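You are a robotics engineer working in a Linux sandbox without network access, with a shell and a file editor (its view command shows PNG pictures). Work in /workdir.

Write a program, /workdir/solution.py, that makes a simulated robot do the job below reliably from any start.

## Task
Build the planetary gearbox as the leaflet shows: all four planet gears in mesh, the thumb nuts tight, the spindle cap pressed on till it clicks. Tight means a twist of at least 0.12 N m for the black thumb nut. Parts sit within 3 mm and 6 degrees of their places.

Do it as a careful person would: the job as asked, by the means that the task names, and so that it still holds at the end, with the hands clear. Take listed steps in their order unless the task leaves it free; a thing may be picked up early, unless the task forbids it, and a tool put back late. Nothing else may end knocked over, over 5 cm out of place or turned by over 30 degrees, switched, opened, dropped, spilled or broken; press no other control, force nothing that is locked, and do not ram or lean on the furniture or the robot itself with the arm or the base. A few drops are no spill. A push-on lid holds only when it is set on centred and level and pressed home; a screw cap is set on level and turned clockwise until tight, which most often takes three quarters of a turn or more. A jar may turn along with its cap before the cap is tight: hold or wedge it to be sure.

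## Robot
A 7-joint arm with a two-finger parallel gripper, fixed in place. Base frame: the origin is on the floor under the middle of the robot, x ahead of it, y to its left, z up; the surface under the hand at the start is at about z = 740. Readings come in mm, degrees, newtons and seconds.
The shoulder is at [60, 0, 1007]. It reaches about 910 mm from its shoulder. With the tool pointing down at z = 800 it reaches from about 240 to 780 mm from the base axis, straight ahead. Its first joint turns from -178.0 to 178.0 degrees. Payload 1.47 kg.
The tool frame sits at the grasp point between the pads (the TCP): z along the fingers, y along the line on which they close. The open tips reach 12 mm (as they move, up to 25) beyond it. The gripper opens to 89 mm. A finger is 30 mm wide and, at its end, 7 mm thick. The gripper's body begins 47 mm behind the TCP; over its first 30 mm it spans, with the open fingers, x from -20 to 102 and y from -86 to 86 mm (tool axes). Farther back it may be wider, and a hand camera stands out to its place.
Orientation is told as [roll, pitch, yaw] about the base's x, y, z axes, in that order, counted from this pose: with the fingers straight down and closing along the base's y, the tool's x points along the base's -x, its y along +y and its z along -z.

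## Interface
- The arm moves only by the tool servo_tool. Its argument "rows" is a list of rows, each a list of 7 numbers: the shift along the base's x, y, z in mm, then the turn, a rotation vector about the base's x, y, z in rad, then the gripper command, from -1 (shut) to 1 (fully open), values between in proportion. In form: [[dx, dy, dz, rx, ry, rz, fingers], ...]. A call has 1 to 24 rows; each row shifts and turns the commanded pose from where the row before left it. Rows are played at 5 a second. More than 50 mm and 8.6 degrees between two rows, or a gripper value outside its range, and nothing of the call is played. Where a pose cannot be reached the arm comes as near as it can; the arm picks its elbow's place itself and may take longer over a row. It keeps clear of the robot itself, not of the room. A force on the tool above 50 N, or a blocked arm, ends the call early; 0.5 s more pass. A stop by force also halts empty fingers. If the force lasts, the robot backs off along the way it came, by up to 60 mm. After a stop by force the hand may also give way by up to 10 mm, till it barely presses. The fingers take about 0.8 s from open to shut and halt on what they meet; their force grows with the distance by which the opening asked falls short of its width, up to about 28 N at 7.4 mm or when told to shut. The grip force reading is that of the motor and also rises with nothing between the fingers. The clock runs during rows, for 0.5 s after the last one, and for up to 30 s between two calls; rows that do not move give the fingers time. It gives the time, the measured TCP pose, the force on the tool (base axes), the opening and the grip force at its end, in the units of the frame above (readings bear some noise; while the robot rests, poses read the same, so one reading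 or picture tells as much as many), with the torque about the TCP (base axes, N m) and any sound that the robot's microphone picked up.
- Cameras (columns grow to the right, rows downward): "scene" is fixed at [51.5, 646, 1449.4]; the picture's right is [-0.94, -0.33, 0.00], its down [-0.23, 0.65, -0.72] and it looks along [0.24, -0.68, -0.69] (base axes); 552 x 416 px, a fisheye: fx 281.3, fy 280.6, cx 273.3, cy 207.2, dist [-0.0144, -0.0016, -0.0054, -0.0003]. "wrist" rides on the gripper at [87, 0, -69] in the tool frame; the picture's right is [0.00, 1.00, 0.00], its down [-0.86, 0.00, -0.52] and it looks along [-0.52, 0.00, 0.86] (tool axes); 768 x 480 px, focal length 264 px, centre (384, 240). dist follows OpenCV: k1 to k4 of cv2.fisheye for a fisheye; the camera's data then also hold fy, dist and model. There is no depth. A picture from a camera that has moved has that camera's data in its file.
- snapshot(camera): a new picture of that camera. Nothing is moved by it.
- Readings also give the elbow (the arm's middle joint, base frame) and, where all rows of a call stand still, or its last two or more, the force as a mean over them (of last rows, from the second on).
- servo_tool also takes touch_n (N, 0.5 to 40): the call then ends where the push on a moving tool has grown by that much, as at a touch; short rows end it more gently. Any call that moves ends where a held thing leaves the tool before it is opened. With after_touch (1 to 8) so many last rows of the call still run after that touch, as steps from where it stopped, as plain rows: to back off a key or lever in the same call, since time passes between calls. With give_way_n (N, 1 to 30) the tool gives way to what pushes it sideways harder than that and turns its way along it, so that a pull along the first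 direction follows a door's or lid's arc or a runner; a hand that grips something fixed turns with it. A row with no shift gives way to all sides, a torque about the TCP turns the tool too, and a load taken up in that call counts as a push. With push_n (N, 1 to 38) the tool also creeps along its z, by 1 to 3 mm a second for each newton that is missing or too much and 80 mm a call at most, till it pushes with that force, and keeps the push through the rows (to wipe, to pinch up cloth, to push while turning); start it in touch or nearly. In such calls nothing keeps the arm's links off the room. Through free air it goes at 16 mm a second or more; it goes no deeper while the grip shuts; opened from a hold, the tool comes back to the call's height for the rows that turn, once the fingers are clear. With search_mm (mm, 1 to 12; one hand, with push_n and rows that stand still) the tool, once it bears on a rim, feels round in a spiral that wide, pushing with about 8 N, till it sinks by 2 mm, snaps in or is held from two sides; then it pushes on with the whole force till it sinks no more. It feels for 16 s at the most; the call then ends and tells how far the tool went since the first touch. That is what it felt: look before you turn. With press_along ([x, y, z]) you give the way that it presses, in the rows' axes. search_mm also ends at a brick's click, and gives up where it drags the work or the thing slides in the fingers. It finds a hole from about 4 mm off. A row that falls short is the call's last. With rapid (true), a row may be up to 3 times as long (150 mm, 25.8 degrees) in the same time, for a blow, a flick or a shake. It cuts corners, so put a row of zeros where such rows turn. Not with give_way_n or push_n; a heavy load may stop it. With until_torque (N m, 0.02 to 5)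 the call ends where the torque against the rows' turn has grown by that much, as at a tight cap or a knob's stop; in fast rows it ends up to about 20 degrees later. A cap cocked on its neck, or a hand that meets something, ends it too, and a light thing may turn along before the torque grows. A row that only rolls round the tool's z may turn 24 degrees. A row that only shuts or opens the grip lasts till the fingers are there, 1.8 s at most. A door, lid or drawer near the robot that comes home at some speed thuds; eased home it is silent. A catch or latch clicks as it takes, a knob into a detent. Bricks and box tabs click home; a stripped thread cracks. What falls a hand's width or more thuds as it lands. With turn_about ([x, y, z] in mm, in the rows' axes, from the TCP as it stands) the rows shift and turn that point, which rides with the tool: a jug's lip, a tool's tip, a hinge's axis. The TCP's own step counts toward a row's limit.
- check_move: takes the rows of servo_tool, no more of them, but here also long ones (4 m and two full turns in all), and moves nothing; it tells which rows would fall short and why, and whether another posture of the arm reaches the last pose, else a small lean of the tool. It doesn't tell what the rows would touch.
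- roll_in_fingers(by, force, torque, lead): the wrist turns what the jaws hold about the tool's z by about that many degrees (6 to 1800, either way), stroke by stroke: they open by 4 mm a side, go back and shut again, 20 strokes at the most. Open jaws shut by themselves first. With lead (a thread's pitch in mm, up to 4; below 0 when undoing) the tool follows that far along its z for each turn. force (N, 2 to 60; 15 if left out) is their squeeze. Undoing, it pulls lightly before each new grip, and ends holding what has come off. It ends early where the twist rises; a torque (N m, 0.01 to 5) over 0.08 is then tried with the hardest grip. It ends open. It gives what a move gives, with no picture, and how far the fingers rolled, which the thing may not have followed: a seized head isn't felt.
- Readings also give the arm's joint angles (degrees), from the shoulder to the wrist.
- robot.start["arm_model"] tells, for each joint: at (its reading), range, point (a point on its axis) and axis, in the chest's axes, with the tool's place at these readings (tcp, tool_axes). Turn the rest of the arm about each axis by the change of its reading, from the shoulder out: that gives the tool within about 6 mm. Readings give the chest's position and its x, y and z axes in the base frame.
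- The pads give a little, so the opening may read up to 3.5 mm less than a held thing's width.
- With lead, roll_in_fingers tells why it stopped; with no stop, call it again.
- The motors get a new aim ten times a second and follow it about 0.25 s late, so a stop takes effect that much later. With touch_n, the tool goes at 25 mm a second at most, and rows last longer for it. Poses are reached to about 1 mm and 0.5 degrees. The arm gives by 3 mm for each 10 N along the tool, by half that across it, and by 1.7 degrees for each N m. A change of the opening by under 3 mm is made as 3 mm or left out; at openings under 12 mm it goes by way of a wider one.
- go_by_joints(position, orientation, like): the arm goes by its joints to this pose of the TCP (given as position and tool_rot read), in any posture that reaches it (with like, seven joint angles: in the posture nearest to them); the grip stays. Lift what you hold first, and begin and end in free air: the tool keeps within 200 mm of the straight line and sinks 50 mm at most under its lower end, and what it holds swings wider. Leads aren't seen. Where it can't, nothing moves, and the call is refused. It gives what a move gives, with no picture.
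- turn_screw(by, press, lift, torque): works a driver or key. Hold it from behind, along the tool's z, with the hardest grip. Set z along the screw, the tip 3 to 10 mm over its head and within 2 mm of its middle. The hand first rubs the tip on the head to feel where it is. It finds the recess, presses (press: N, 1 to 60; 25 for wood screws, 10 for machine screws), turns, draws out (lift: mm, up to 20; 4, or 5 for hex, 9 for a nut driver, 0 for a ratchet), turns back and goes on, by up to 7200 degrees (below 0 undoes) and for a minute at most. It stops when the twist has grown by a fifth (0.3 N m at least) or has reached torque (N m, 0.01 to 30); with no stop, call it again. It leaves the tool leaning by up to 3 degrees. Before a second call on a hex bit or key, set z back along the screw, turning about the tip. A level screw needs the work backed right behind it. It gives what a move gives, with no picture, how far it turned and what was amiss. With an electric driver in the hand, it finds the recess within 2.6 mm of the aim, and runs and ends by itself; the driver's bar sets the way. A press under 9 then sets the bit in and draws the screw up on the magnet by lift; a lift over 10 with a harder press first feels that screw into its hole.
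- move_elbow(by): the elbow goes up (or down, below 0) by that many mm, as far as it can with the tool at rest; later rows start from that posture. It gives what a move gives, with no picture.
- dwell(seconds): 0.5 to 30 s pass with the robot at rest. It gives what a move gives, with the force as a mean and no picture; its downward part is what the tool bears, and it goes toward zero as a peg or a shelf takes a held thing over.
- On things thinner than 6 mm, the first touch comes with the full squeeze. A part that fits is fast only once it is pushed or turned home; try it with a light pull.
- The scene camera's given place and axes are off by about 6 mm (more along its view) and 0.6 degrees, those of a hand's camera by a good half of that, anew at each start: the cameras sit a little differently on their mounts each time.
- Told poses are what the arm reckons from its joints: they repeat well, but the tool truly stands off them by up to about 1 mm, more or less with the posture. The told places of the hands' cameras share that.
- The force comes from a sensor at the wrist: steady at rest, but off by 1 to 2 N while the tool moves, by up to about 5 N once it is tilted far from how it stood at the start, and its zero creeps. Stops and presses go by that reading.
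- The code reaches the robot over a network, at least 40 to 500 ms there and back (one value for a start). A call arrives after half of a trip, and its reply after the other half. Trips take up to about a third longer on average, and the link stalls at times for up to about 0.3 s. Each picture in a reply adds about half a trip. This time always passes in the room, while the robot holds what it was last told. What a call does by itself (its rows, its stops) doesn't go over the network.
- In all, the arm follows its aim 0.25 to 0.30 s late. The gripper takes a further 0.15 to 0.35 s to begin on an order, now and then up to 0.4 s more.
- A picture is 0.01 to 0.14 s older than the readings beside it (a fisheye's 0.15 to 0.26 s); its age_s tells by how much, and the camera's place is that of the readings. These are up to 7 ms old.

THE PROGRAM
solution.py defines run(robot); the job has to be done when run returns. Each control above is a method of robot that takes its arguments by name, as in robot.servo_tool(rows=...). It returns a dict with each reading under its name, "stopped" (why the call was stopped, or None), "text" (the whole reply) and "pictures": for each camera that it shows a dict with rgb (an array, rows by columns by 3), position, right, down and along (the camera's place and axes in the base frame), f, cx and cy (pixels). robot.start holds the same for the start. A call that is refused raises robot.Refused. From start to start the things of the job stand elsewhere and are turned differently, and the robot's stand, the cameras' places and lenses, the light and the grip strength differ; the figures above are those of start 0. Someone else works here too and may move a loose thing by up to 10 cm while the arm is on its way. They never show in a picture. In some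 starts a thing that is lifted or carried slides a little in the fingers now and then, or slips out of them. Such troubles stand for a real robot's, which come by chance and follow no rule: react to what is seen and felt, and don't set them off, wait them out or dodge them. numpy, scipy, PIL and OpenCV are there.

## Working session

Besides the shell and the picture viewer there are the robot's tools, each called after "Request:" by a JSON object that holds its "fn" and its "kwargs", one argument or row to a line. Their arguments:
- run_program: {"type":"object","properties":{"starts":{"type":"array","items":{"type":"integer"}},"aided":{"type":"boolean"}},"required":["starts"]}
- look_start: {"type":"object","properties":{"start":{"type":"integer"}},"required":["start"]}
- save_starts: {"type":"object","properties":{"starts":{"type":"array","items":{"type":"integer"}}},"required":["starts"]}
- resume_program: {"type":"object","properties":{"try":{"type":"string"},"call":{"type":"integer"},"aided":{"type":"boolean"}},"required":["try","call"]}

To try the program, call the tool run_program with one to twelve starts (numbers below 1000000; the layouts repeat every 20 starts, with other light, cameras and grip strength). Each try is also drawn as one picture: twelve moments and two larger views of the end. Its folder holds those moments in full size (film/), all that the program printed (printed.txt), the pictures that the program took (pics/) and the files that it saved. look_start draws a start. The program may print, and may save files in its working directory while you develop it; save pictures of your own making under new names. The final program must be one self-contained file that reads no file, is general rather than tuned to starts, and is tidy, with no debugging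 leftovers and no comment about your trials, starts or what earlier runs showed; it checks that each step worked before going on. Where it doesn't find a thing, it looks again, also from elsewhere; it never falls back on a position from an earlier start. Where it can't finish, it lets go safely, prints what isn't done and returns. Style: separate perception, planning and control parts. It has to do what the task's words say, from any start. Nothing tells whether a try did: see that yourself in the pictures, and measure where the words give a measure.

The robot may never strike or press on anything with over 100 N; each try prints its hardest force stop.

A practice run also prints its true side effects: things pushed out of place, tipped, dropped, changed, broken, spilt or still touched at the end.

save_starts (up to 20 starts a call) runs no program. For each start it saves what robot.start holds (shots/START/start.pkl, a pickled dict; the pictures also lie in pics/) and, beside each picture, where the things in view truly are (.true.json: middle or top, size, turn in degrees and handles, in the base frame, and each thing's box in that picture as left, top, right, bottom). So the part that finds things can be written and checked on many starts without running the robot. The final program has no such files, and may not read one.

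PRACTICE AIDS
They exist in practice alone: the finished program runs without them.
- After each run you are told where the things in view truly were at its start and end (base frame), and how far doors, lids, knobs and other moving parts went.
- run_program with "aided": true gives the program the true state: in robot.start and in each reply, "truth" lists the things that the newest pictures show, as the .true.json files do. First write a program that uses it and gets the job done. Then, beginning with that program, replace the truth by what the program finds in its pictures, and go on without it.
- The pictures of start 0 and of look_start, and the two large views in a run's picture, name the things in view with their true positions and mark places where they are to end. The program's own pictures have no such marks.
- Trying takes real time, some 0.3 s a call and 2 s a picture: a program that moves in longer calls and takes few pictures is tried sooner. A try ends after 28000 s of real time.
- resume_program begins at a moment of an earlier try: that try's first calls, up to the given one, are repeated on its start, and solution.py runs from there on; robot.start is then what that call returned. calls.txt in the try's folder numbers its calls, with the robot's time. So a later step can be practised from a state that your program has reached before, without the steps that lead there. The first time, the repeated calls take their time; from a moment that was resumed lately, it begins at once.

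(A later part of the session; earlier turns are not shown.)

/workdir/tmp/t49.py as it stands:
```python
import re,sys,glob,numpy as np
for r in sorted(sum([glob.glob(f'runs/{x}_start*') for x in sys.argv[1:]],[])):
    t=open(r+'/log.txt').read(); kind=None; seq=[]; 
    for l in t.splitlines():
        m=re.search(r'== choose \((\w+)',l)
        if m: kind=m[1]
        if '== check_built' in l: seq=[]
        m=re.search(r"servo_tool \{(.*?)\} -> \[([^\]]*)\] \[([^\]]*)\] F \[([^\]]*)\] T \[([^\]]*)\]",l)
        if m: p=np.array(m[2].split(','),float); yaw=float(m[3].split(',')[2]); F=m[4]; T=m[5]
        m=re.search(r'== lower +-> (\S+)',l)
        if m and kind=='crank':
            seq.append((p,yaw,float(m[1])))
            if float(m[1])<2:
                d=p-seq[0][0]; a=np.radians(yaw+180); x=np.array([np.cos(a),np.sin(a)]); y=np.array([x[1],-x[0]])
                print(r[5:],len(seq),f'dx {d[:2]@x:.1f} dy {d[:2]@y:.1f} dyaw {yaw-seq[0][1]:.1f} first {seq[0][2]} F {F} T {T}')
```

View /workdir/tmp/a.png

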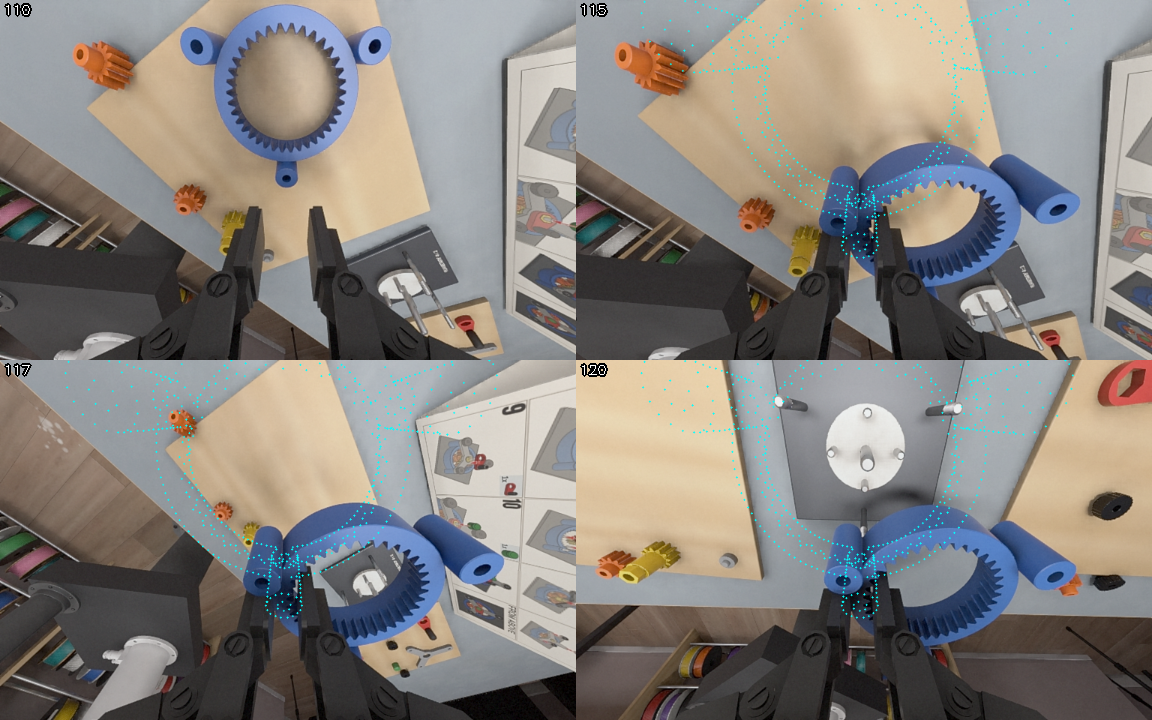

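```bash
cd /workdir && sed -n '/choose (crank)/,/choose (cap)/p' runs/032_start165/log.txt | grep -E "== (choose|check_held|lower|seen)|SETBACK|search_mm" | sed -E "s/\('carrier.*//; s/ q \[[^]]*\]//; s/cpu.*//; s/ +/ /g; s/'stopped in row.*//" | cut -c1-170; python tmp/t49.py 2>/dev/null | tail -3 | cut -c1-300; for r in runs/03[12]_start*; do echo -n "${r: -3}:"; sed -n '/choose (crank)/,/choose (cap)/p' $r/log.txt | grep -c "== lower" | tr '\n' ' '; done
```

```text
[852s #431] == choose (crank) -> (<crank p[587.22 179.37 748.36] yaw-74.9 tilt0.4 s0.75>, <grip w26 c0.0 lean0 p[ 0. 0. 26.2]>, True) 
[860s #434] == seen crank [ 0.2 0.1 -0.2] [ 0.1 -0. -0. ] s0.65
[867s #439] == check_held -> True p[-0. -0.2 26.4] axis[0. 0.] yaw-0.2 s0.66 
[872s #441] == check_held -> True p[-0. -0.2 26.4] axis[-0. 0.2] yaw-0.6 s0.62 
[876s #443] == lower -> 7.24 
[879s #445] == lower -> 6.54 
[883s #447] == lower -> 6.24 
[886s #449] == lower -> 6.34 
[889s #451] == lower -> 5.94 
[892s #453] == lower -> 5.64 
[895s #455] == lower -> 5.64 
[898s #457] == lower -> 4.74 
[902s #459] == lower -> 4.74 
[905s #461] == lower -> 4.84 
[909s #463] == lower -> 4.64 
[912s #465] == lower -> 4.64 
[915s #467] == lower -> 4.94 
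[918s #469] == lower -> 4.74 
[921s #471] == lower -> 4.64 
[924s #473] == lower -> 4.74 
[928s #475] == lower -> 4.64 
[931s #477] == lower -> -1.96 
[931s #478] == seen crank [-0.7 0.4 1.6] [ 0.6 1. -4.6] s0.46
[934s #480] == seen crank [-0.2 -0.4 2.3] [-5.1 4. -3.3] s0.34
[936s #482] == check_held -> False p[-0.1 -0.2 24. ] axis[-0.8 0.8] yaw4.0 s0.60 
[936s #482] !! SETBACK the crank tipped in the fingers
[962s #497] == choose (crank) -> (<crank p[564.07 146.37 748.4 ] yaw-60.5 tilt0.5 s0.76>, <grip w26 c0.0 lean0 p[ 0. 0. 26.2]>, True) 
[968s #499] == seen crank [-0.2 -0.1 -0.2] [ 0.2 -0. -0.2] s0.68
[975s #504] == check_held -> True p[ 0. -0.1 26.5] axis[ 0. -0.] yaw0.3 s0.66 
[980s #506] == check_held -> True p[ 0.1 -0.1 26.5] axis[-0. 0.3] yaw0.2 s0.63 
[984s #508] == lower -> 6.62 
[988s #510] == lower -> 3.92 
[991s #512] == lower -> 3.72 
[994s #514] == lower -> 3.82 
[997s #516] == lower -> 4.72 
[1001s #518] == lower -> 1.72 
[1001s #519] == seen crank [-0.2 -0.7 1.1] [0.5 0.8 0.9] s0.32
[1003s #521] == check_held -> False p[ 0.9 0. 25.1] axis[-14.2 -0.9] yaw3.4 s0.63 
[1003s #521] !! SETBACK the crank tipped in the fingers
[1029s #536] == choose (crank) -> (<crank p[565.04 143.06 747.75] yaw-61.3 tilt0.3 s0.76>, <grip w26 c0.0 lean0 p[ 0. 0. 26.2]>, True) 
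[1036s #538] == seen crank [-0.1 0.5 -0. ] [ 0.2 -0. -0.3] s0.67
[1043s #543] == check_held -> True p[ 0.5 -0. 26.5] axis[-0. -0.1] yaw0.9 s0.65 
[1048s #545] == check_held -> True p[ 0.5 -0.1 26.5] axis[0. 0.1] yaw0.9 s0.60 
[1052s #547] == lower -> 6.70 
[1056s #549] == lower -> 4.80 
[1059s #551] == lower -> 4.40 
[1063s #553] == lower -> -2.20 
[1063s #554] == seen crank [0.2 0.1 2.1] [ 1.5 2.5 -4. ] s0.58
[1065s #556] == seen crank [0.4 0.2 2.2] [ 1. 2.6 -4.1] s0.54
[1069s #559] == seen crank [ 0.4 -0.1 -1.3] [-0.8 1.6 0.2] s0.67
[1069s #559] == choose (cap) -> (<cap p[622.34 -19.7 748.63] yaw0.9 tilt0.9 s0.74>, <grip w18 c0.0 lean0 p[ 0. 0. 29.2]>, True) 
147:1 148:13 155:27 156:6 157:3 158:11 159:1 160:3 161:2 162:2 163:4 164:3 165:28 166:8 167:2 168:14 169:32 170:3 171:3 172:2 173:2 174:5 175:5 176:9 
```

```bash
cd /workdir && cat tmp/t49.py; for r in runs/0{25,28,31,32}_start*; do n=$(sed -n '/choose (crank)/,/choose (cap)/p' $r/log.txt | grep -c "== lower"); if [ $n -gt 9 ]; then echo -n "${r:5:3}/${r: -3}: "; sed -n '/choose (crank)/,/choose (cap)/p' $r/log.txt | grep -E "== lower|search_mm|SETBACK|check_held" | sed -E 's/.*== lower  -> ([-0-9.]*).*/\1/; s/.*search_mm.*/SPIRAL/; s/.*SETBACK.*/SB/; s/.*check_held +-> (.).*/\1/' | sed -E 's/([0-9]\.[0-9])[0-9]/\1/' | tr '\n' ' '; echo; fi; done; grep -h search_mm runs/0{24,25,28,31,32}_start*/log.txt | sed -E 's/.*-> //; s/ q \[[^]]*\]//' | cut -c1-420
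```

```text
import re,sys,glob,numpy as np
for r in sorted(sum([glob.glob(f'runs/{x}_start*') for x in sys.argv[1:]],[])):
    t=open(r+'/log.txt').read(); kind=None; seq=[]; 
    for l in t.splitlines():
        m=re.search(r'== choose \((\w+)',l)
        if m: kind=m[1]
        if '== check_built' in l: seq=[]
        m=re.search(r"servo_tool \{(.*?)\} -> \[([^\]]*)\] \[([^\]]*)\] F \[([^\]]*)\] T \[([^\]]*)\]",l)
        if m: p=np.array(m[2].split(','),float); yaw=float(m[3].split(',')[2]); F=m[4]; T=m[5]
        m=re.search(r'== lower +-> (\S+)',l)
        if m and kind=='crank':
            seq.append((p,yaw,float(m[1])))
            if float(m[1])<2:
                d=p-seq[0][0]; a=np.radians(yaw+180); x=np.array([np.cos(a),np.sin(a)]); y=np.array([x[1],-x[0]])
                print(r[5:],len(seq),f'dx {d[:2]@x:.1f} dy {d[:2]@y:.1f} dyaw {yaw-seq[0][1]:.1f} first {seq[0][2]} F {F} T {T}')
025/135: T T 7.2 6.9 6.6 6.5 6.3 6.6 6.3 6.7 6.5 6.3 6.1 6.1 6.1 6.1 6.3 6.1 F SB T T 8.0 -0.6 
025/136: T T 7.4 7.4 7.4 7.4 7.3 7.5 7.5 7.6 6.8 7.4 7.1 7.5 7.4 7.2 -1.2 
025/143: T T 7.4 7.1 7.3 7.2 6.9 7.1 6.6 7.1 7.0 -1.7 T SB T T 6.8 -1.2 
028/152: T T 7.2 5.6 5.5 5.6 5.2 5.1 5.1 5.1 5.2 5.5 6.3 5.9 5.7 5.9 5.6 5.7 6.1 5.7 5.5 5.5 F SB T T 6.8 -1.4 
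031/148: T T 7.8 7.5 7.7 7.6 7.7 7.5 7.7 7.7 7.6 7.6 7.7 7.5 -0.7 
031/155: T T 8.1 8.3 8.3 8.0 7.7 8.2 7.9 8.0 8.1 8.1 7.6 7.9 7.7 8.0 8.0 8.0 T 8.0 7.9 7.9 8.0 8.1 7.7 7.8 7.5 7.4 8.1 -0.5 
031/158: T T 7.4 6.8 7.1 7.0 6.9 7.0 7.1 6.9 7.4 7.1 -1.5 
032/165: T T 7.2 6.5 6.2 6.3 5.9 5.6 5.6 4.7 4.7 4.8 4.6 4.6 4.9 4.7 4.6 4.7 4.6 -1.9 F SB T T 6.6 3.9 3.7 3.8 4.7 1.7 F SB T T 6.7 4.8 4.4 -2.2 
032/168: T T 8.4 7.7 7.7 8.0 7.8 7.0 7.2 7.5 8.0 8.3 8.3 8.3 7.5 -0.5 
032/169: T T 7.8 7.3 7.2 7.2 7.2 6.9 6.9 7.2 7.0 7.1 7.5 7.2 7.2 7.0 7.1 7.0 T 7.5 6.8 6.3 6.2 7.1 6.0 7.0 5.9 6.2 6.8 6.5 6.2 6.3 6.3 6.0 -1.4 
[404.3, -104.0, 828.9] [-0.2, 0.8, 76.0] F [0.0, 1.54, 8.27] T [-0.24, 0.08, -0.03] w 25.1 27.6 {'the tool went since the first touch': [-2.8, -3.3, -0.6], 'stopped in row 3': 'it sank and bears again, or is held from two sides; the commanded pose is now the measured one'} stopped in row 3: it sank and bears again, or is held from two sides; the commanded pose is now the measured o 
[404.0, -104.7, 829.5] [-0.4, 1.0, 74.0] F [-0.53, 1.19, 8.58] T [-0.21, 0.09, -0.04] w 25.1 27.5 {'the tool went since the first touch': [-2.9, -3.5, -0.5], 'stopped in row 3': 'it sank and bears again, or is held from two sides; the commanded pose is now the measured one'} stopped in row 3: it sank and bears again, or is held from two sides; the commanded pose is now the measured o 
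[406.1, -106.1, 829.6] [-0.3, 1.0, 71.6] F [0.44, 1.5, 9.03] T [-0.19, 0.13, -0.05] w 25.1 28.2 {'the tool went since the first touch': [-0.8, -3.8, -0.2], 'stopped in row 3': 'it sank and bears again, or is held from two sides; the commanded pose is now the measured one'} stopped in row 3: it sank and bears again, or is held from two sides; the commanded pose is now the measured o 
[403.3, -105.0, 828.7] [-1.3, 3.0, 76.5] F [0.09, 1.55, 8.97] T [-0.21, 0.11, -0.04] w 25.1 28.0 {'the tool went since the first touch': [-3.3, -2.0, -0.5], 'stopped in row 3': 'it sank and bears again, or is held from two sides; the commanded pose is now the measured one'} stopped in row 3: it sank and bears again, or is held from two sides; the commanded pose is now the measured o 
[402.4, -104.9, 829.1] [-1.4, 2.2, 80.3] F [1.56, 1.63, 8.95] T [-0.28, 0.16, -0.06] w 25.1 28.0 {'the tool went since the first touch': [-3.4, -1.2, -0.3], 'stopped in row 3': 'it sank and bears again, or is held from two sides; the commanded pose is now the measured one'} stopped in row 3: it sank and bears again, or is held from two sides; the commanded pose is now the measured o 
[402.6, -105.3, 828.5] [-1.7, 0.7, 76.6] F [1.07, 2.16, 8.77] T [-0.3, 0.12, -0.06] w 25.1 28.0 {'the tool went since the first touch': [-3.4, -2.0, -0.5], 'stopped in row 3': 'it sank and bears again, or is held from two sides; the commanded pose is now the measured one'} stopped in row 3: it sank and bears again, or is held from two sides; the commanded pose is now the measured o 
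[460.8, 294.4, 827.4] [1.6, -0.6, -132.9] F [-0.8, 1.43, 6.92] T [0.03, -0.11, -0.02] w 14.1 26.5 {'the tool went since the first touch': [-5.8, 1.8, -4.1]}  
```

```bash
cd /workdir; wc -l src/*.py; cat src/70_scout.py
```

```text
   113 src/00_head.py
   182 src/10_solids.py
    40 src/15_parts.py
    78 src/20_things.py
   161 src/30_fit.py
   188 src/40_detect.py
   167 src/45_locate.py
   487 src/50_plan.py
   165 src/60_arm.py
   198 src/70_scout.py
   414 src/80_job.py
  2193 total


# =============================================================================
# The job: looking round
# =============================================================================

class Scout:
    """Takes the camera to where it is needed and keeps what is known of the bench up to date."""

    SURE, CLEAR, LIKELY, FAINT = 0.6, 0.55, 0.46, 0.38  # supports of a fit
    PLAINEST_FIRST = ("bracket", "crank", "cap", "nut", "carrier", "ring", "sun", "planet", "bearing")
    SIDES = ((0, 70), (-70, 110))  # where the camera stands on the first and the second visit to a spot
    SLIDE = (1.3, 1.3, 2.2, 3.5, 3.5, 3.5)  # a held part that seems to have moved less than this has not slid

    def __init__(self, arm, planner, bench):
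        self.arm, self.planner, self.bench = arm, planner, bench
        self.overviews, self.overview, self.tint = [], None, None

    def survey(self):
        """Finds the boards and the leaflet from high up."""
        for bearings, lean in (((60, 20, -20, -60), 12), ((-40, 0, 40, 80), 32)):
            for bearing in bearings:
                self.arm.swing_to(self.planner.lookout(bearing, lean))
                self.overviews.append(self.arm.look())
            self.draw_overview()
            if len(self.bench.boards) >= 2:
                return
        if not self.bench.boards:
            raise Defeat("the boards with the parts were not found")

    def draw_overview(self):
        self.tint = table_tint(self.overviews)
        chart = Chart(self.overviews, (-200, -900), (1150, 1000), 4.0, self.tint)
        self.bench.boards = chart.boards()
        if self.bench.boards:
            self.bench.leaflet = chart.leaflet(self.bench.boards)
            area = self.bench.area
            self.overview = Chart(self.overviews, area.min(0) - 130, area.max(0) + 130, 2.0, self.tint)
            self.bench.boards = max(self.overview.boards(), self.bench.boards, key=len)

    def look_from(self, tool):
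        self.arm.travel(tool, None if self.arm.held else FULL_OPENING)
        return self.arm.look()

    def close_up(self, spot, side=0.0, height=110.0):
        """Two views of a spot, far enough apart to tell depths."""
        poses = [self.planner.viewpoint(spot, height, side, aside) for aside in (55, -55)]
        return [self.look_from(pose) for pose in sorted(poses, key=lambda pose: self.arm.pose.gap_to(pose)[0])]

    def neighbours(self, spot, skip=None):
        return [thing for thing in self.bench.things
                if thing is not skip and np.linalg.norm(thing.middle[:2] - spot[:2]) < thing.shape.radius + 90]

    def is_new(self, found, site):
        """Whether a fit is neither a known part over again nor a picture on the leaflet."""
        known = any(np.linalg.norm(found.middle - thing.middle) < 9 and abs(found.shape.radius - thing.shape.radius) < 7
                    for thing in site.others)
        return not known and (self.bench.leaflet is None or outside(self.bench.leaflet, found.middle[None])[0] > 5)

    def inspect(self, kind, spot, sides=SIDES[0]):
        """The part of this kind at a spot, or None; where the views leave doubt, it looks from another side too."""
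        best = None
        for side in sides:
            site = Site(spot, self.neighbours(spot), self.bench.ground)
            found = locate(self.close_up(spot, side), kind, site, self.tint)
            if found is None or not self.is_new(found, site):
                break
            best = found if best is None or found.support > best.support else best
            if not 0.36 < found.support < self.SURE:
                break
            spot = found.middle
        return best if best and best.support > self.LIKELY else None

    def charts(self, near):
        """Charts to seek a part in: the overview, unless it has moved since, then new ones from ever farther off."""
        if near is None:
            yield self.overview
            near = self.bench.loose[-1].middle if self.bench.loose else np.mean(self.bench.boards, (0, 1))
        for spot in self.planner.search_spots(near):
            view = self.look_from(self.planner.viewpoint(spot, 190))
            yield Chart([view], spot - 170, spot + 170, 1.5, self.tint)

    def find(self, kind, near=None, enough=SURE):
        """A part of this kind that is not yet known; `near` is where it was lost, `enough` a support to settle for."""
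        checked, doubtful = [], []
        for count, chart in enumerate(self.charts(near)):
            distance = np.linalg.norm(chart.grid - self.planner.linkage.shoulder[:2], axis=2)
            allowed = (distance > 200) & (distance < 850) & (outside(self.bench.area, chart.grid) < 200)
            if self.bench.leaflet is not None:
                allowed &= chart.beside([self.bench.leaflet]) > 10
            if near is None and self.bench.built:
                allowed &= chart.beside([self.bench.base.pose(self.bench.base.shape.corners[:4])[:, :2]]) > 2
            for spot in chart.sightings(kind, self.bench.things, allowed)[:2]:
                visits = sum(np.linalg.norm(spot - other) < 12 for other in checked)
                if visits < len(self.SIDES):
                    checked.append(spot)
                    found = self.inspect(kind, spot, self.SIDES[visits])
                    if found and found.support > enough:
                        return found
                    doubtful += [found] if found else []
            if doubtful and count >= 8:
                break
        if doubtful:
            return best_of(doubtful)
        raise Defeat(f"a {kind} is nowhere to be seen")

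    def find_base(self):
        """Finds the base, and from several views of it how the camera really sits on the hand."""
        base = self.find("base")
        self.bench.built = [base]
        above = base.pose([0, 0, 120])
        turned = [self.planner.linkage.posed(above, side) @ Pose([-20, 0, 0]) for side in (-100, 0, 100)]
        views = self.close_up(base.middle) + [self.look_from(pose) for pose in turned]
        base = base.at(Pose.level([*base.pose.p[:2], TABLE_Z], base.pose.yaw))
        for rounds in (LOOSE_FIT, WIDE_FIT, NEAR_FIT):
            level = Pose.level([*base.pose.p[:2], TABLE_Z], base.pose.yaw)
            base = fit(views, base, STANDING, rounds=rounds, prior=level, calibrate=True)
        base = flattened(best_turned(views, base, STANDING, ()), TABLE_Z)
        if min(fit([view], base, FIRM, (), NEAR_FIT).support for view in views) < self.FAINT:
            self.arm.mount.error, self.bench.built = Pose(), []
            raise Setback("the views of the base do not agree")
        self.bench.built = [base]
        self.draw_overview()

    def take_stock(self, kinds):
        """Finds the loose parts."""
        for kind in sorted(kinds, key=self.PLAINEST_FIRST.index):
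            self.bench.loose.append(self.find(kind))
        self.bench.pedestals = [thing for thing in self.bench.loose if thing.kind == "bearing"]

    def refit(self, view, thing, spread, others, axes=np.eye(3)):
        """A thing fitted close to where it should be, or farther off if that fits clearly better."""
        near = fit([view], thing, spread, others, NEAR_FIT, axes=axes)
        if near.support > 0.62:
            return near
        wide = fit([view], thing, np.multiply(spread, np.where(np.array(spread) < 1, 1, 2.5)), others, axes=axes)
        return wide if wide.support > near.support + 0.03 else near

    def fit_held(self, view, lead=-1.0):
        """(the held part in the tool's frame, whether it is as taken); a faint slide must fit better by `lead`."""
        arm, tool, others = self.arm, view.tool, self.neighbours(view.tool.p)
        taken = arm.held.at(tool @ arm.taken)
        kept = fit([view], taken, FIRM, others, NEAR_FIT, axes=tool.R)
        found = self.refit(view, taken, IN_HAND, others, tool.R)
        if found.support < self.LIKELY:
            slid = [taken.at(tool @ arm.taken.turned(turn([0, 1, 0], lean), 20 * UP).shifted(sag * UP))
                    for lean in (-20, 0, 20) for sag in (0, 5)]
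            found = best_of([found] + [self.refit(view, start, IN_HAND, others, tool.R) for start in slid])
        change = arm.taken.step_to(tool.inverse() @ found.pose)
        firm = (found.support < np.clip(kept.support + lead, self.FAINT, self.CLEAR)
                or np.all(np.abs(np.r_[change[:3], np.degrees(change[3:])]) < self.SLIDE))
        found = kept if firm else found
        return found.at(tool.inverse() @ found.pose), firm

    def check_held(self, view):
        """Measures how the part sits between the fingers; tells whether it is still as it was taken."""
        arm = self.arm
        held, firm = self.fit_held(view)
        if held.support < (self.FAINT if firm else self.CLEAR):
            arm.rise(140)  # up here the part stands out from a plain background
            held, firm = self.fit_held(arm.look(), 0.05)
        arm.held, arm.taken = held, arm.taken if firm else held.pose
        return firm

    def check_built(self, view):
        """Measures where the base stands and how the gears are turned; tells whether the base was in the view."""
        held = [self.arm.held.at(view.tool @ self.arm.held.pose)] if self.arm.held else []
        base = self.refit(view, self.bench.base, SETTLED, self.bench.built[1:] + held)
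        if base.support < self.LIKELY:
            return False
        self.bench.move_base(flattened(base, TABLE_Z))
        for index, thing in enumerate(self.bench.built):
            if thing.kind in ("carrier", "sun") and not self.bench.fitted("crank"):
                found = self.refit(view, thing, TURNING, [t for t in self.bench.built if t is not thing] + held)
                if found.support > 0.42:
                    self.bench.built[index] = flattened(found, thing.pose.p[2])
        return True

    def check_hexagon(self):
        """Measures how the sun's hexagon is turned; it has half as many sides as the sun has teeth."""
        views = self.close_up(self.bench.base.middle)
        if not self.check_built(views[-1]):
            self.find_base_again()
        sun = self.bench.fitted("sun")[0]
        others = [thing for thing in self.bench.built if thing is not sun]
        found = best_turned(views, Thing("hexagon", sun.pose), TURNING, others)
        if found.support > self.LIKELY:
            self.bench.built[self.bench.built.index(sun)] = sun.at(Pose.level(sun.pose.p, found.pose.yaw))

    def find_base_again(self):
        """Finds the base after it has been moved, keeping well above it meanwhile."""
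        self.bench.caution = max(self.bench.caution, 60)
        built, self.bench.built = self.bench.built, []
        try:
            base = self.find("base", built[0].middle, self.LIKELY)
        finally:
            self.bench.built = built
        self.bench.move_base(flattened(base, TABLE_Z))
```

```bash
cd /workdir; cat src/80_job.py
```

```text
# =============================================================================
# The job: building
# =============================================================================

STEPS = ["bearing", "carrier", "ring", "sun"] + ["planet"] * 4 + ["bracket"] + ["nut"] * 3 + ["crank", "cap"]

# Height of each seat over the table, and how far above its seat a part first meets what it goes onto.
SEAT_HEIGHT = {"bearing": 10, "carrier": 17, "ring": 10, "sun": 23, "planet": 23, "bracket": 48.8, "nut": 56.4,
               "crank": 57, "cap": 66}
ENTRY = {"bearing": 66, "carrier": 59, "ring": 52.4, "sun": 53, "planet": 18.2, "bracket": 16.2, "nut": 6,
         "crank": 8, "cap": 10}
TOOTH_HEIGHT = 14.0
PITCH, THREAD_LENGTH = 1.0, 5.5
TIGHT = 0.12  # N m


def seats(bench, kind):
    """The poses in which the next part of this kind is in its place."""
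    base = bench.base.pose
    spot, yaw, count = base([0, 0, SEAT_HEIGHT[kind]]), 0.0, len(bench.fitted(kind))

    def turned(part):
        return wrap(bench.fitted(part)[0].pose.yaw - base.yaw, PERIOD[part])

    if kind == "sun":
        yaw = wrap(4 * turned("carrier"), 30)
    elif kind == "planet":
        by_ring, by_sun = 15 - 2 * turned("carrier"), 15 + 2 * turned("carrier") - turned("sun")
        spot, yaw = bench.fitted("carrier")[0].pose(PINS[count] + 6 * UP), by_ring + wrap(by_sun - by_ring, 30) / 2
    elif kind == "nut":
        spot = base(STUDS[count] + SEAT_HEIGHT[kind] * UP)
    elif kind == "crank":
        yaw = turned("sun")
    return [Pose.level(spot, base.yaw + yaw + extra) for extra in range(0, 360, PERIOD[kind] or 15)]


def nudges(kind, left):
    """Small turns and shifts that may free a part which sticks this far over its seat."""
    turns = [np.r_[0, 0, 0, 0, 0, np.radians(angle)] for angle in (5, -5, 10, -10)]
    near, far = ([np.r_[radius * towards(angle), 0, 0, 0] for angle in (0, 180, 60, 240, 120, 300)]
                 for radius in (0.8, 1.5))
    if kind == "planet" and abs(left - TOOTH_HEIGHT) < 2.2:
        return turns + near
    if kind == "crank":
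        return turns[:2] + near + far
    return far if left > ENTRY[kind] - 2 else near


def in_place(seen, part):
    """Whether a part is seen where it was put; as it cannot sink into its seat, only a greater height counts."""
    shift = seen.middle - part.middle
    askew = part.kind == "crank" and abs(wrap(seen.pose.yaw - part.pose.yaw)) > 4
    return np.linalg.norm(shift[:2]) < 2.7 and -6 < shift[2] < 2.7 and seen.pose.tilt < 6 and not askew


class Builder:
    """Puts the parts on the base one after another."""

    ATTEMPTS = 8
    SEATED = 2.0  # a part that stops less than this above its seat is home
    STROKE = 145.0  # the wrist turns a nut from this angle to its negative

    def __init__(self, robot):
        self.bench, self.linkage = Bench(), Linkage(robot.start)
        self.arm = Arm(robot, self.linkage, self.bench)
        self.planner = Planner(self.linkage, self.bench)
        self.scout = Scout(self.arm, self.planner, self.bench)
        self.steps = list(STEPS)
        self.missing = []  # (kind, where it was lost)
        self.faults = []

    def build(self):
        self.persist(self.scout.survey)
        self.persist(self.scout.find_base)
        self.persist(self.take_stock)
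        while self.steps:
            self.planner.failed, self.bench.caution = [], 0.0
            self.persist(lambda: self.install(self.steps[0]))
            self.steps.pop(0)

    def persist(self, step):
        """Runs a step until it works."""
        for _ in range(self.ATTEMPTS):
            try:
                self.tidy_up()
                return step()
            except Setback as setback:
                reason = str(setback)
                print(f"Trying again: {reason}.")
        raise Defeat(reason)

    def take_stock(self):
        known = [thing.kind for thing in self.bench.loose]
        wanted = [kind for index, kind in enumerate(STEPS) if STEPS[:index].count(kind) >= known.count(kind)]
        self.scout.take_stock(wanted)

    def tidy_up(self):
        """Empties the hand and finds again the parts that were lost."""
        held = self.arm.held
        if self.arm.has_lost_hold:
            self.lose(held.at(self.arm.pose @ held.pose))
            self.arm.held = None
            self.arm.lift_clear()
        elif held:
            self.arm.lift_clear()
            self.set_down()
        while self.missing:
            self.bench.loose.append(self.scout.find(*self.missing[0]))
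            self.missing.pop(0)
        self.bench.strays = []

    def install(self, kind):
        """Takes a part to its place, first setting it upright or handier where no grip serves both ends."""
        if kind == "crank":
            self.scout.check_hexagon()
        for _ in range(4):
            part, grip, direct = self.choose(kind)
            self.take(part, grip)
            seat = self.seat_for_held() if direct else None
            if seat is not None:
                return self.put_on(seat)
            self.set_down()
            self.tidy_up()
        raise Setback(f"the {kind} could not be brought into a grip that fits it")

    def choose(self, kind):
        """(part, grip, whether that grip also seats it) for the easiest part of a kind."""
        parts = sorted((thing for thing in self.bench.loose if thing.kind == kind),
                       key=lambda thing: (thing.pose.tilt > 3, np.linalg.norm(thing.middle - self.bench.base.middle)))
        for part in parts:
            grip = self.planner.direct_grip(part, seats(self.bench, kind), ENTRY[kind] + 20)
            if grip:
                return part, grip, True
        for part in parts:
            grip = self.planner.restaging_grip(part)
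            if grip:
                return part, grip, False
        self.lose(parts[0])
        raise Setback(f"the hand cannot get at the {kind}")

    def lose(self, part):
        """Notes that a part has to be sought, and is to be kept clear of till it is found."""
        self.bench.loose = [thing for thing in self.bench.loose if thing is not part]
        self.bench.strays.append(part)
        self.missing.append((part.kind, part.middle))

    def take(self, part, grip):
        """Picks a part up, after a look from just above it."""
        arm, tool = self.arm, part.pose @ grip.pose
        arm.travel(self.linkage.within_reach(tool.shifted(-60 * tool.axis)), grip.opening)
        spread = STANDING if part.pose.tilt < 1 else LYING
        seen = self.scout.refit(arm.look(), part, spread, self.scout.neighbours(part.middle, part))
        if seen.support < 0.4:
            self.planner.failed.append(tool)
            self.lose(part)
            raise Setback(f"the {part.kind} is no longer where it was")
        tool = seen.pose @ grip.pose
        arm.follow([tool.shifted(-25 * tool.axis)], 20)
        arm.feel(tool, 5)
        if arm.measured.gap_to(tool)[0] > 3.5 or not arm.close_on(grip.width):
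            self.planner.failed.append(tool)
            arm.open_to(max(grip.opening, arm.opening + 7))
            arm.follow([self.linkage.within_reach(arm.pose.shifted(-50 * tool.axis))], 20)
            for thing in sorted(self.bench.loose, key=lambda thing: np.linalg.norm(thing.middle - part.middle))[:1]:
                self.lose(thing)
            raise Setback(f"the fingers did not get round the {part.kind}")
        self.bench.loose.remove(part)
        arm.taken = arm.pose.inverse() @ seen.pose
        arm.taken.p[1] -= (arm.taken @ grip.pose).p[1]
        arm.held = seen.at(arm.taken)
        arm.lift_clear()
        self.scout.check_held(arm.look())

    def grip_on_held(self):
        return Grip(self.arm.held.pose.inverse(), self.arm.held_width, 0)

    def set_down(self):
        """Puts the held part on a free spot of a board."""
        arm, grip = self.arm, self.grip_on_held()
        part = arm.held.at(arm.pose @ arm.held.pose)
        pose = self.planner.resting(part, grip, self.planner.free_spots(part))[1]
        if pose is None:
            pose = self.planner.as_held(part, grip)
        tool = pose @ grip.pose
        arm.travel(tool.shifted(12 * UP))
        arm.feel(tool.shifted(-UP), 4, 3)
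        arm.open_to(grip.opening)
        self.lose(part.at(pose))
        arm.follow([self.linkage.within_reach(arm.pose.shifted(-30 * tool.axis + 5 * UP))], 15)

    def seat_for_held(self):
        """The seat that suits the part as it really sits in the fingers, or None."""
        kind, grip = self.arm.held.kind, self.grip_on_held()
        if not fit_for_seating(kind, grip):
            return None
        return self.planner.seating(grip, seats(self.bench, kind), ENTRY[kind] + 20, {})[1]

    def tool_for(self, pose):
        return pose @ self.arm.held.pose.inverse()

    def aim(self, seat):
        """Holds the part over its seat, measures both anew and gives the seat as it now is."""
        arm = self.arm
        for _ in range(3):
            tool = self.tool_for(seat)
            arm.travel(self.linkage.within_reach(tool.shifted(self.bench.headroom(tool, arm.opening, arm.held) * UP)))
            view = arm.look()
            firm = self.scout.check_held(view)
            if not self.scout.check_built(view):
                self.scout.find_base_again()
            elif firm:
                return min(seats(self.bench, arm.held.kind), key=lambda pose: pose.gap_to(seat)[1])
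            if self.seat_for_held() is None:
                break
            seat = min(seats(self.bench, arm.held.kind), key=lambda pose: pose.gap_to(seat)[1])
        raise Setback(f"the {arm.held.kind} could not be lined up with its place")

    def height_over(self, seat):
        return (self.arm.measured @ self.arm.held.pose).p[2] - seat.p[2]

    def lower(self, pose, start, force, stride=3.0):
        """Lowers the held part from `start` over a pose until it touches; tells how far over the pose it stopped."""
        tool = self.tool_for(pose)
        self.arm.follow([tool.shifted(start * UP)], 10, rest=2)
        self.arm.feel(tool.shifted(-4 * UP), force, stride)
        return self.height_over(pose)

    def work_in(self, seat, left, enough=SEATED):
        """Frees a part that has stopped short of its seat by setting it down again a little turned or aside."""
        while left > enough:
            stuck = left
            for nudge in [np.zeros(6), *nudges(self.arm.held.kind, left)]:
                left = self.lower(seat.nudged(nudge), left + 1.5, 8 if nudge.any() else 13, 2.0)
                if left < max(stuck - 2, enough):
                    seat = seat.nudged(nudge)
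                    break
            else:
                break
        return left

    def insert(self, seat):
        """Lowers the held part onto its seat, and gives that seat."""
        kind = self.arm.held.kind
        for attempt in range(3):
            seat = self.aim(seat)
            left = self.lower(seat, ENTRY[kind] + 4, 6)
            if attempt or left < ENTRY[kind] - 2 or kind == "crank":
                left = self.work_in(seat, left)
            if left > self.SEATED and attempt >= (1 if kind == "crank" else 2):
                self.arm.spiral(10, 3)
                self.arm.feel(self.arm.pose.shifted(-(self.height_over(seat) + 3) * UP), 8, 3)
                left = self.height_over(seat)
            if left < self.SEATED:
                return seat
            self.arm.lift_clear()
        raise Setback(f"the {kind} did not go down onto its seat")

    def put_on(self, seat):
        """Fits the held part.  A nut is checked by its twist and the cap by its click, all others by a look."""
        kind = self.arm.held.kind
        if kind in ("nut", "cap"):
            self.let_go(Thing(kind, self.fasten_nut(seat) if kind == "nut" else self.press_cap(seat)))
        else:
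            seat = self.insert(seat)
            self.let_go(Thing(kind, self.set_crank(seat) if kind == "crank" else seat))
            self.confirm()

    def set_crank(self, seat):
        """Turns the seated crank to where the leaflet shows it."""
        arm, shown = self.arm, Pose.level(seat.p, self.bench.base.pose.yaw)
        for _ in range(3):
            crank = self.scout.refit(arm.look(), arm.held.at(arm.measured @ arm.held.pose), SEATED, self.bench.built)
            if crank.support < 0.37 or crank.pose.tilt > 6:
                arm.lift_clear()
                self.scout.check_held(arm.look())
                raise Setback("the crank tipped in the fingers")
            angle = wrap(shown.yaw - crank.pose.yaw)
            if abs(angle) < 1.5:
                break
            arc = [arm.pose.turned(turn(UP, angle * share), seat.p) for share in np.linspace(0.2, 1, 5)]
            arm.follow(arc, touch_n=8)
        return shown

    def press_cap(self, seat):
        """Sets the cap on the spindle and presses it with the shut fingertips until it clicks."""
        arm, started = self.arm, ENTRY["cap"] - 1.5
        arm.clicked = False
        for _ in range(2):
            seat = self.aim(seat)
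            if self.work_in(seat, self.lower(seat, ENTRY["cap"] + 4, 6), started) <= started:
                break
            arm.lift_clear()
        else:
            raise Setback("the cap did not go onto the spindle")
        top = seat([0, 0, arm.held.shape.height])
        tool = self.linkage.posed(top + tip_depth(0) * UP, arm.side)
        arm.open_to(arm.opening + 7)
        arm.follow([tool.shifted(16 * UP)], 10)
        arm.open_to(0)
        for force in (15, 25, 35):
            arm.feel(tool.shifted(-(3 + 0.3 * force) * UP), force, 2.0)
            arm.follow([tool.shifted(12 * UP)], 10)
            if arm.clicked:
                return seat
        self.lose(Thing("cap", seat))
        raise Setback("the cap did not click")

    def let_go(self, part):
        arm = self.arm
        arm.open_to(arm.held_width + 7)
        self.bench.built.append(part)
        arm.rise(max(self.bench.headroom(arm.pose, arm.opening), TABLE_Z + 125 - arm.pose.p[2]))

    def confirm(self):
        """Checks that the part fitted last has stayed in its place."""
        view = self.arm.look()
        self.scout.check_built(view)
        part = self.bench.built.pop()
        seen = self.scout.refit(view, part, SEATED, self.bench.built)
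        if seen.support < 0.4 or not in_place(seen, part):
            seen = self.scout.inspect(part.kind, part.middle)
        if seen is None:
            self.lose(part)
            raise Setback(f"the {part.kind} has left its place")
        if not in_place(seen, part):
            self.bench.loose.append(seen)
            raise Setback(f"the {part.kind} does not sit in its place")
        self.bench.built.append(part)

    def fasten_nut(self, seat):
        """Sets the held nut on its stud and starts it, then runs it down and tightens it."""
        arm = self.arm
        seat = self.aim(min(seats(self.bench, "nut"),
                            key=lambda pose: abs(self.linkage.attitude(self.tool_for(pose))[1] - self.STROKE + 8)))
        if not -2.4 < self.lower(seat, ENTRY["nut"] + 4, 5, 2.0) - ENTRY["nut"] < 2:
            raise Setback("the nut did not land on its stud")
        start, side = arm.pose.shifted(-1.2 * UP), arm.side
        arm.follow([start.turned(turn(UP, -angle), seat.p).shifted(-angle / 360 * PITCH * UP)
                    for angle in np.arange(0, side + self.STROKE, 8)], until_torque=0.1)
        width = arm.held_width
        if not self.run_down(seat, width, THREAD_LENGTH - (side - arm.side) / 360 * PITCH):
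            self.give_up_nut(seat, "the nut did not take the thread")
        if not self.tighten(seat, width):
            self.faults.append("a thumb nut is not tight")
        return seat

    def run_down(self, seat, width, left):
        """Turns a nut that stands `left` over its seat, stroke by stroke; tells whether it came to bear on it."""
        arm, sweep = self.arm, 2 * self.STROKE
        for _ in range(12):
            self.regrip(seat.shifted(max(left, 0) * UP), width)
            free = arm.roll(sweep, 23.5 if left > 1.3 else 12.1, sweep / 360 * PITCH, until_torque=TIGHT / 2)
            left -= (self.STROKE - arm.side) / 360 * PITCH
            if not free and left < 2 and self.twist_borne(seat, width) > 0.75 * TIGHT:
                return True
        return False

    def tighten(self, seat, width):
        """Tightens a seated nut by quick strokes, in which sliding pads pass on most; tells whether it is tight."""
        for _ in range(3):
            self.regrip(seat, width)
            self.arm.roll(2 * self.STROKE, 23.5, until_torque=1.5 * TIGHT)
            if "torque grew" in self.arm.stop:
                return True
        return self.twist_borne(seat, width) >= TIGHT

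    def regrip(self, pose, width):
        """Lets go of the nut at this pose, turns the wrist back and grips it again."""
        arm = self.arm
        arm.open_to(width + 9)
        arm.roll(arm.side - self.STROKE, 23.5)
        arm.follow([self.linkage.posed(pose([0, 0, 8 + tip_depth(width)]), self.STROKE)])
        if not arm.close_on(width):
            self.give_up_nut(pose, "the nut came off its stud")

    def twist_borne(self, seat, width):
        """Turns the seated nut on in small steps, till the fingers slide on it; gives the greatest twist."""
        arm, twists = self.arm, []
        self.regrip(seat, width)
        for _ in range(16):
            arm.roll(5, 2.5)
            twists.append(arm.twist)
        arm.open_to(width + 9)
        return max(twists) - arm.twist

    def give_up_nut(self, pose, reason):
        self.arm.open_to(2 * SHAPES["nut"].radius + 9)
        self.arm.rise(40)
        self.lose(Thing("nut", pose))
        raise Setback(reason)

    def withdraw(self):
        """Sets down what the hand still holds and raises it well clear."""
        try:
            if self.arm.held and not self.arm.has_lost_hold:
                self.arm.lift_clear()
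                self.set_down()
            self.arm.held = None
            self.arm.lift_clear()
            self.arm.rise(130)
        except Setback as setback:
            print(f"The arm could not withdraw: {setback}.")


def run(robot):
    builder = Builder(robot)
    try:
        builder.build()
        print(f"All parts are fitted, but {'; '.join(builder.faults)}." if builder.faults else "The gearbox is built.")
    except Exception as error:  # a Defeat, or anything unforeseen
        print(f"Stopped: {error}. Not fitted: {', '.join(builder.steps)}.")
    builder.withdraw()
```

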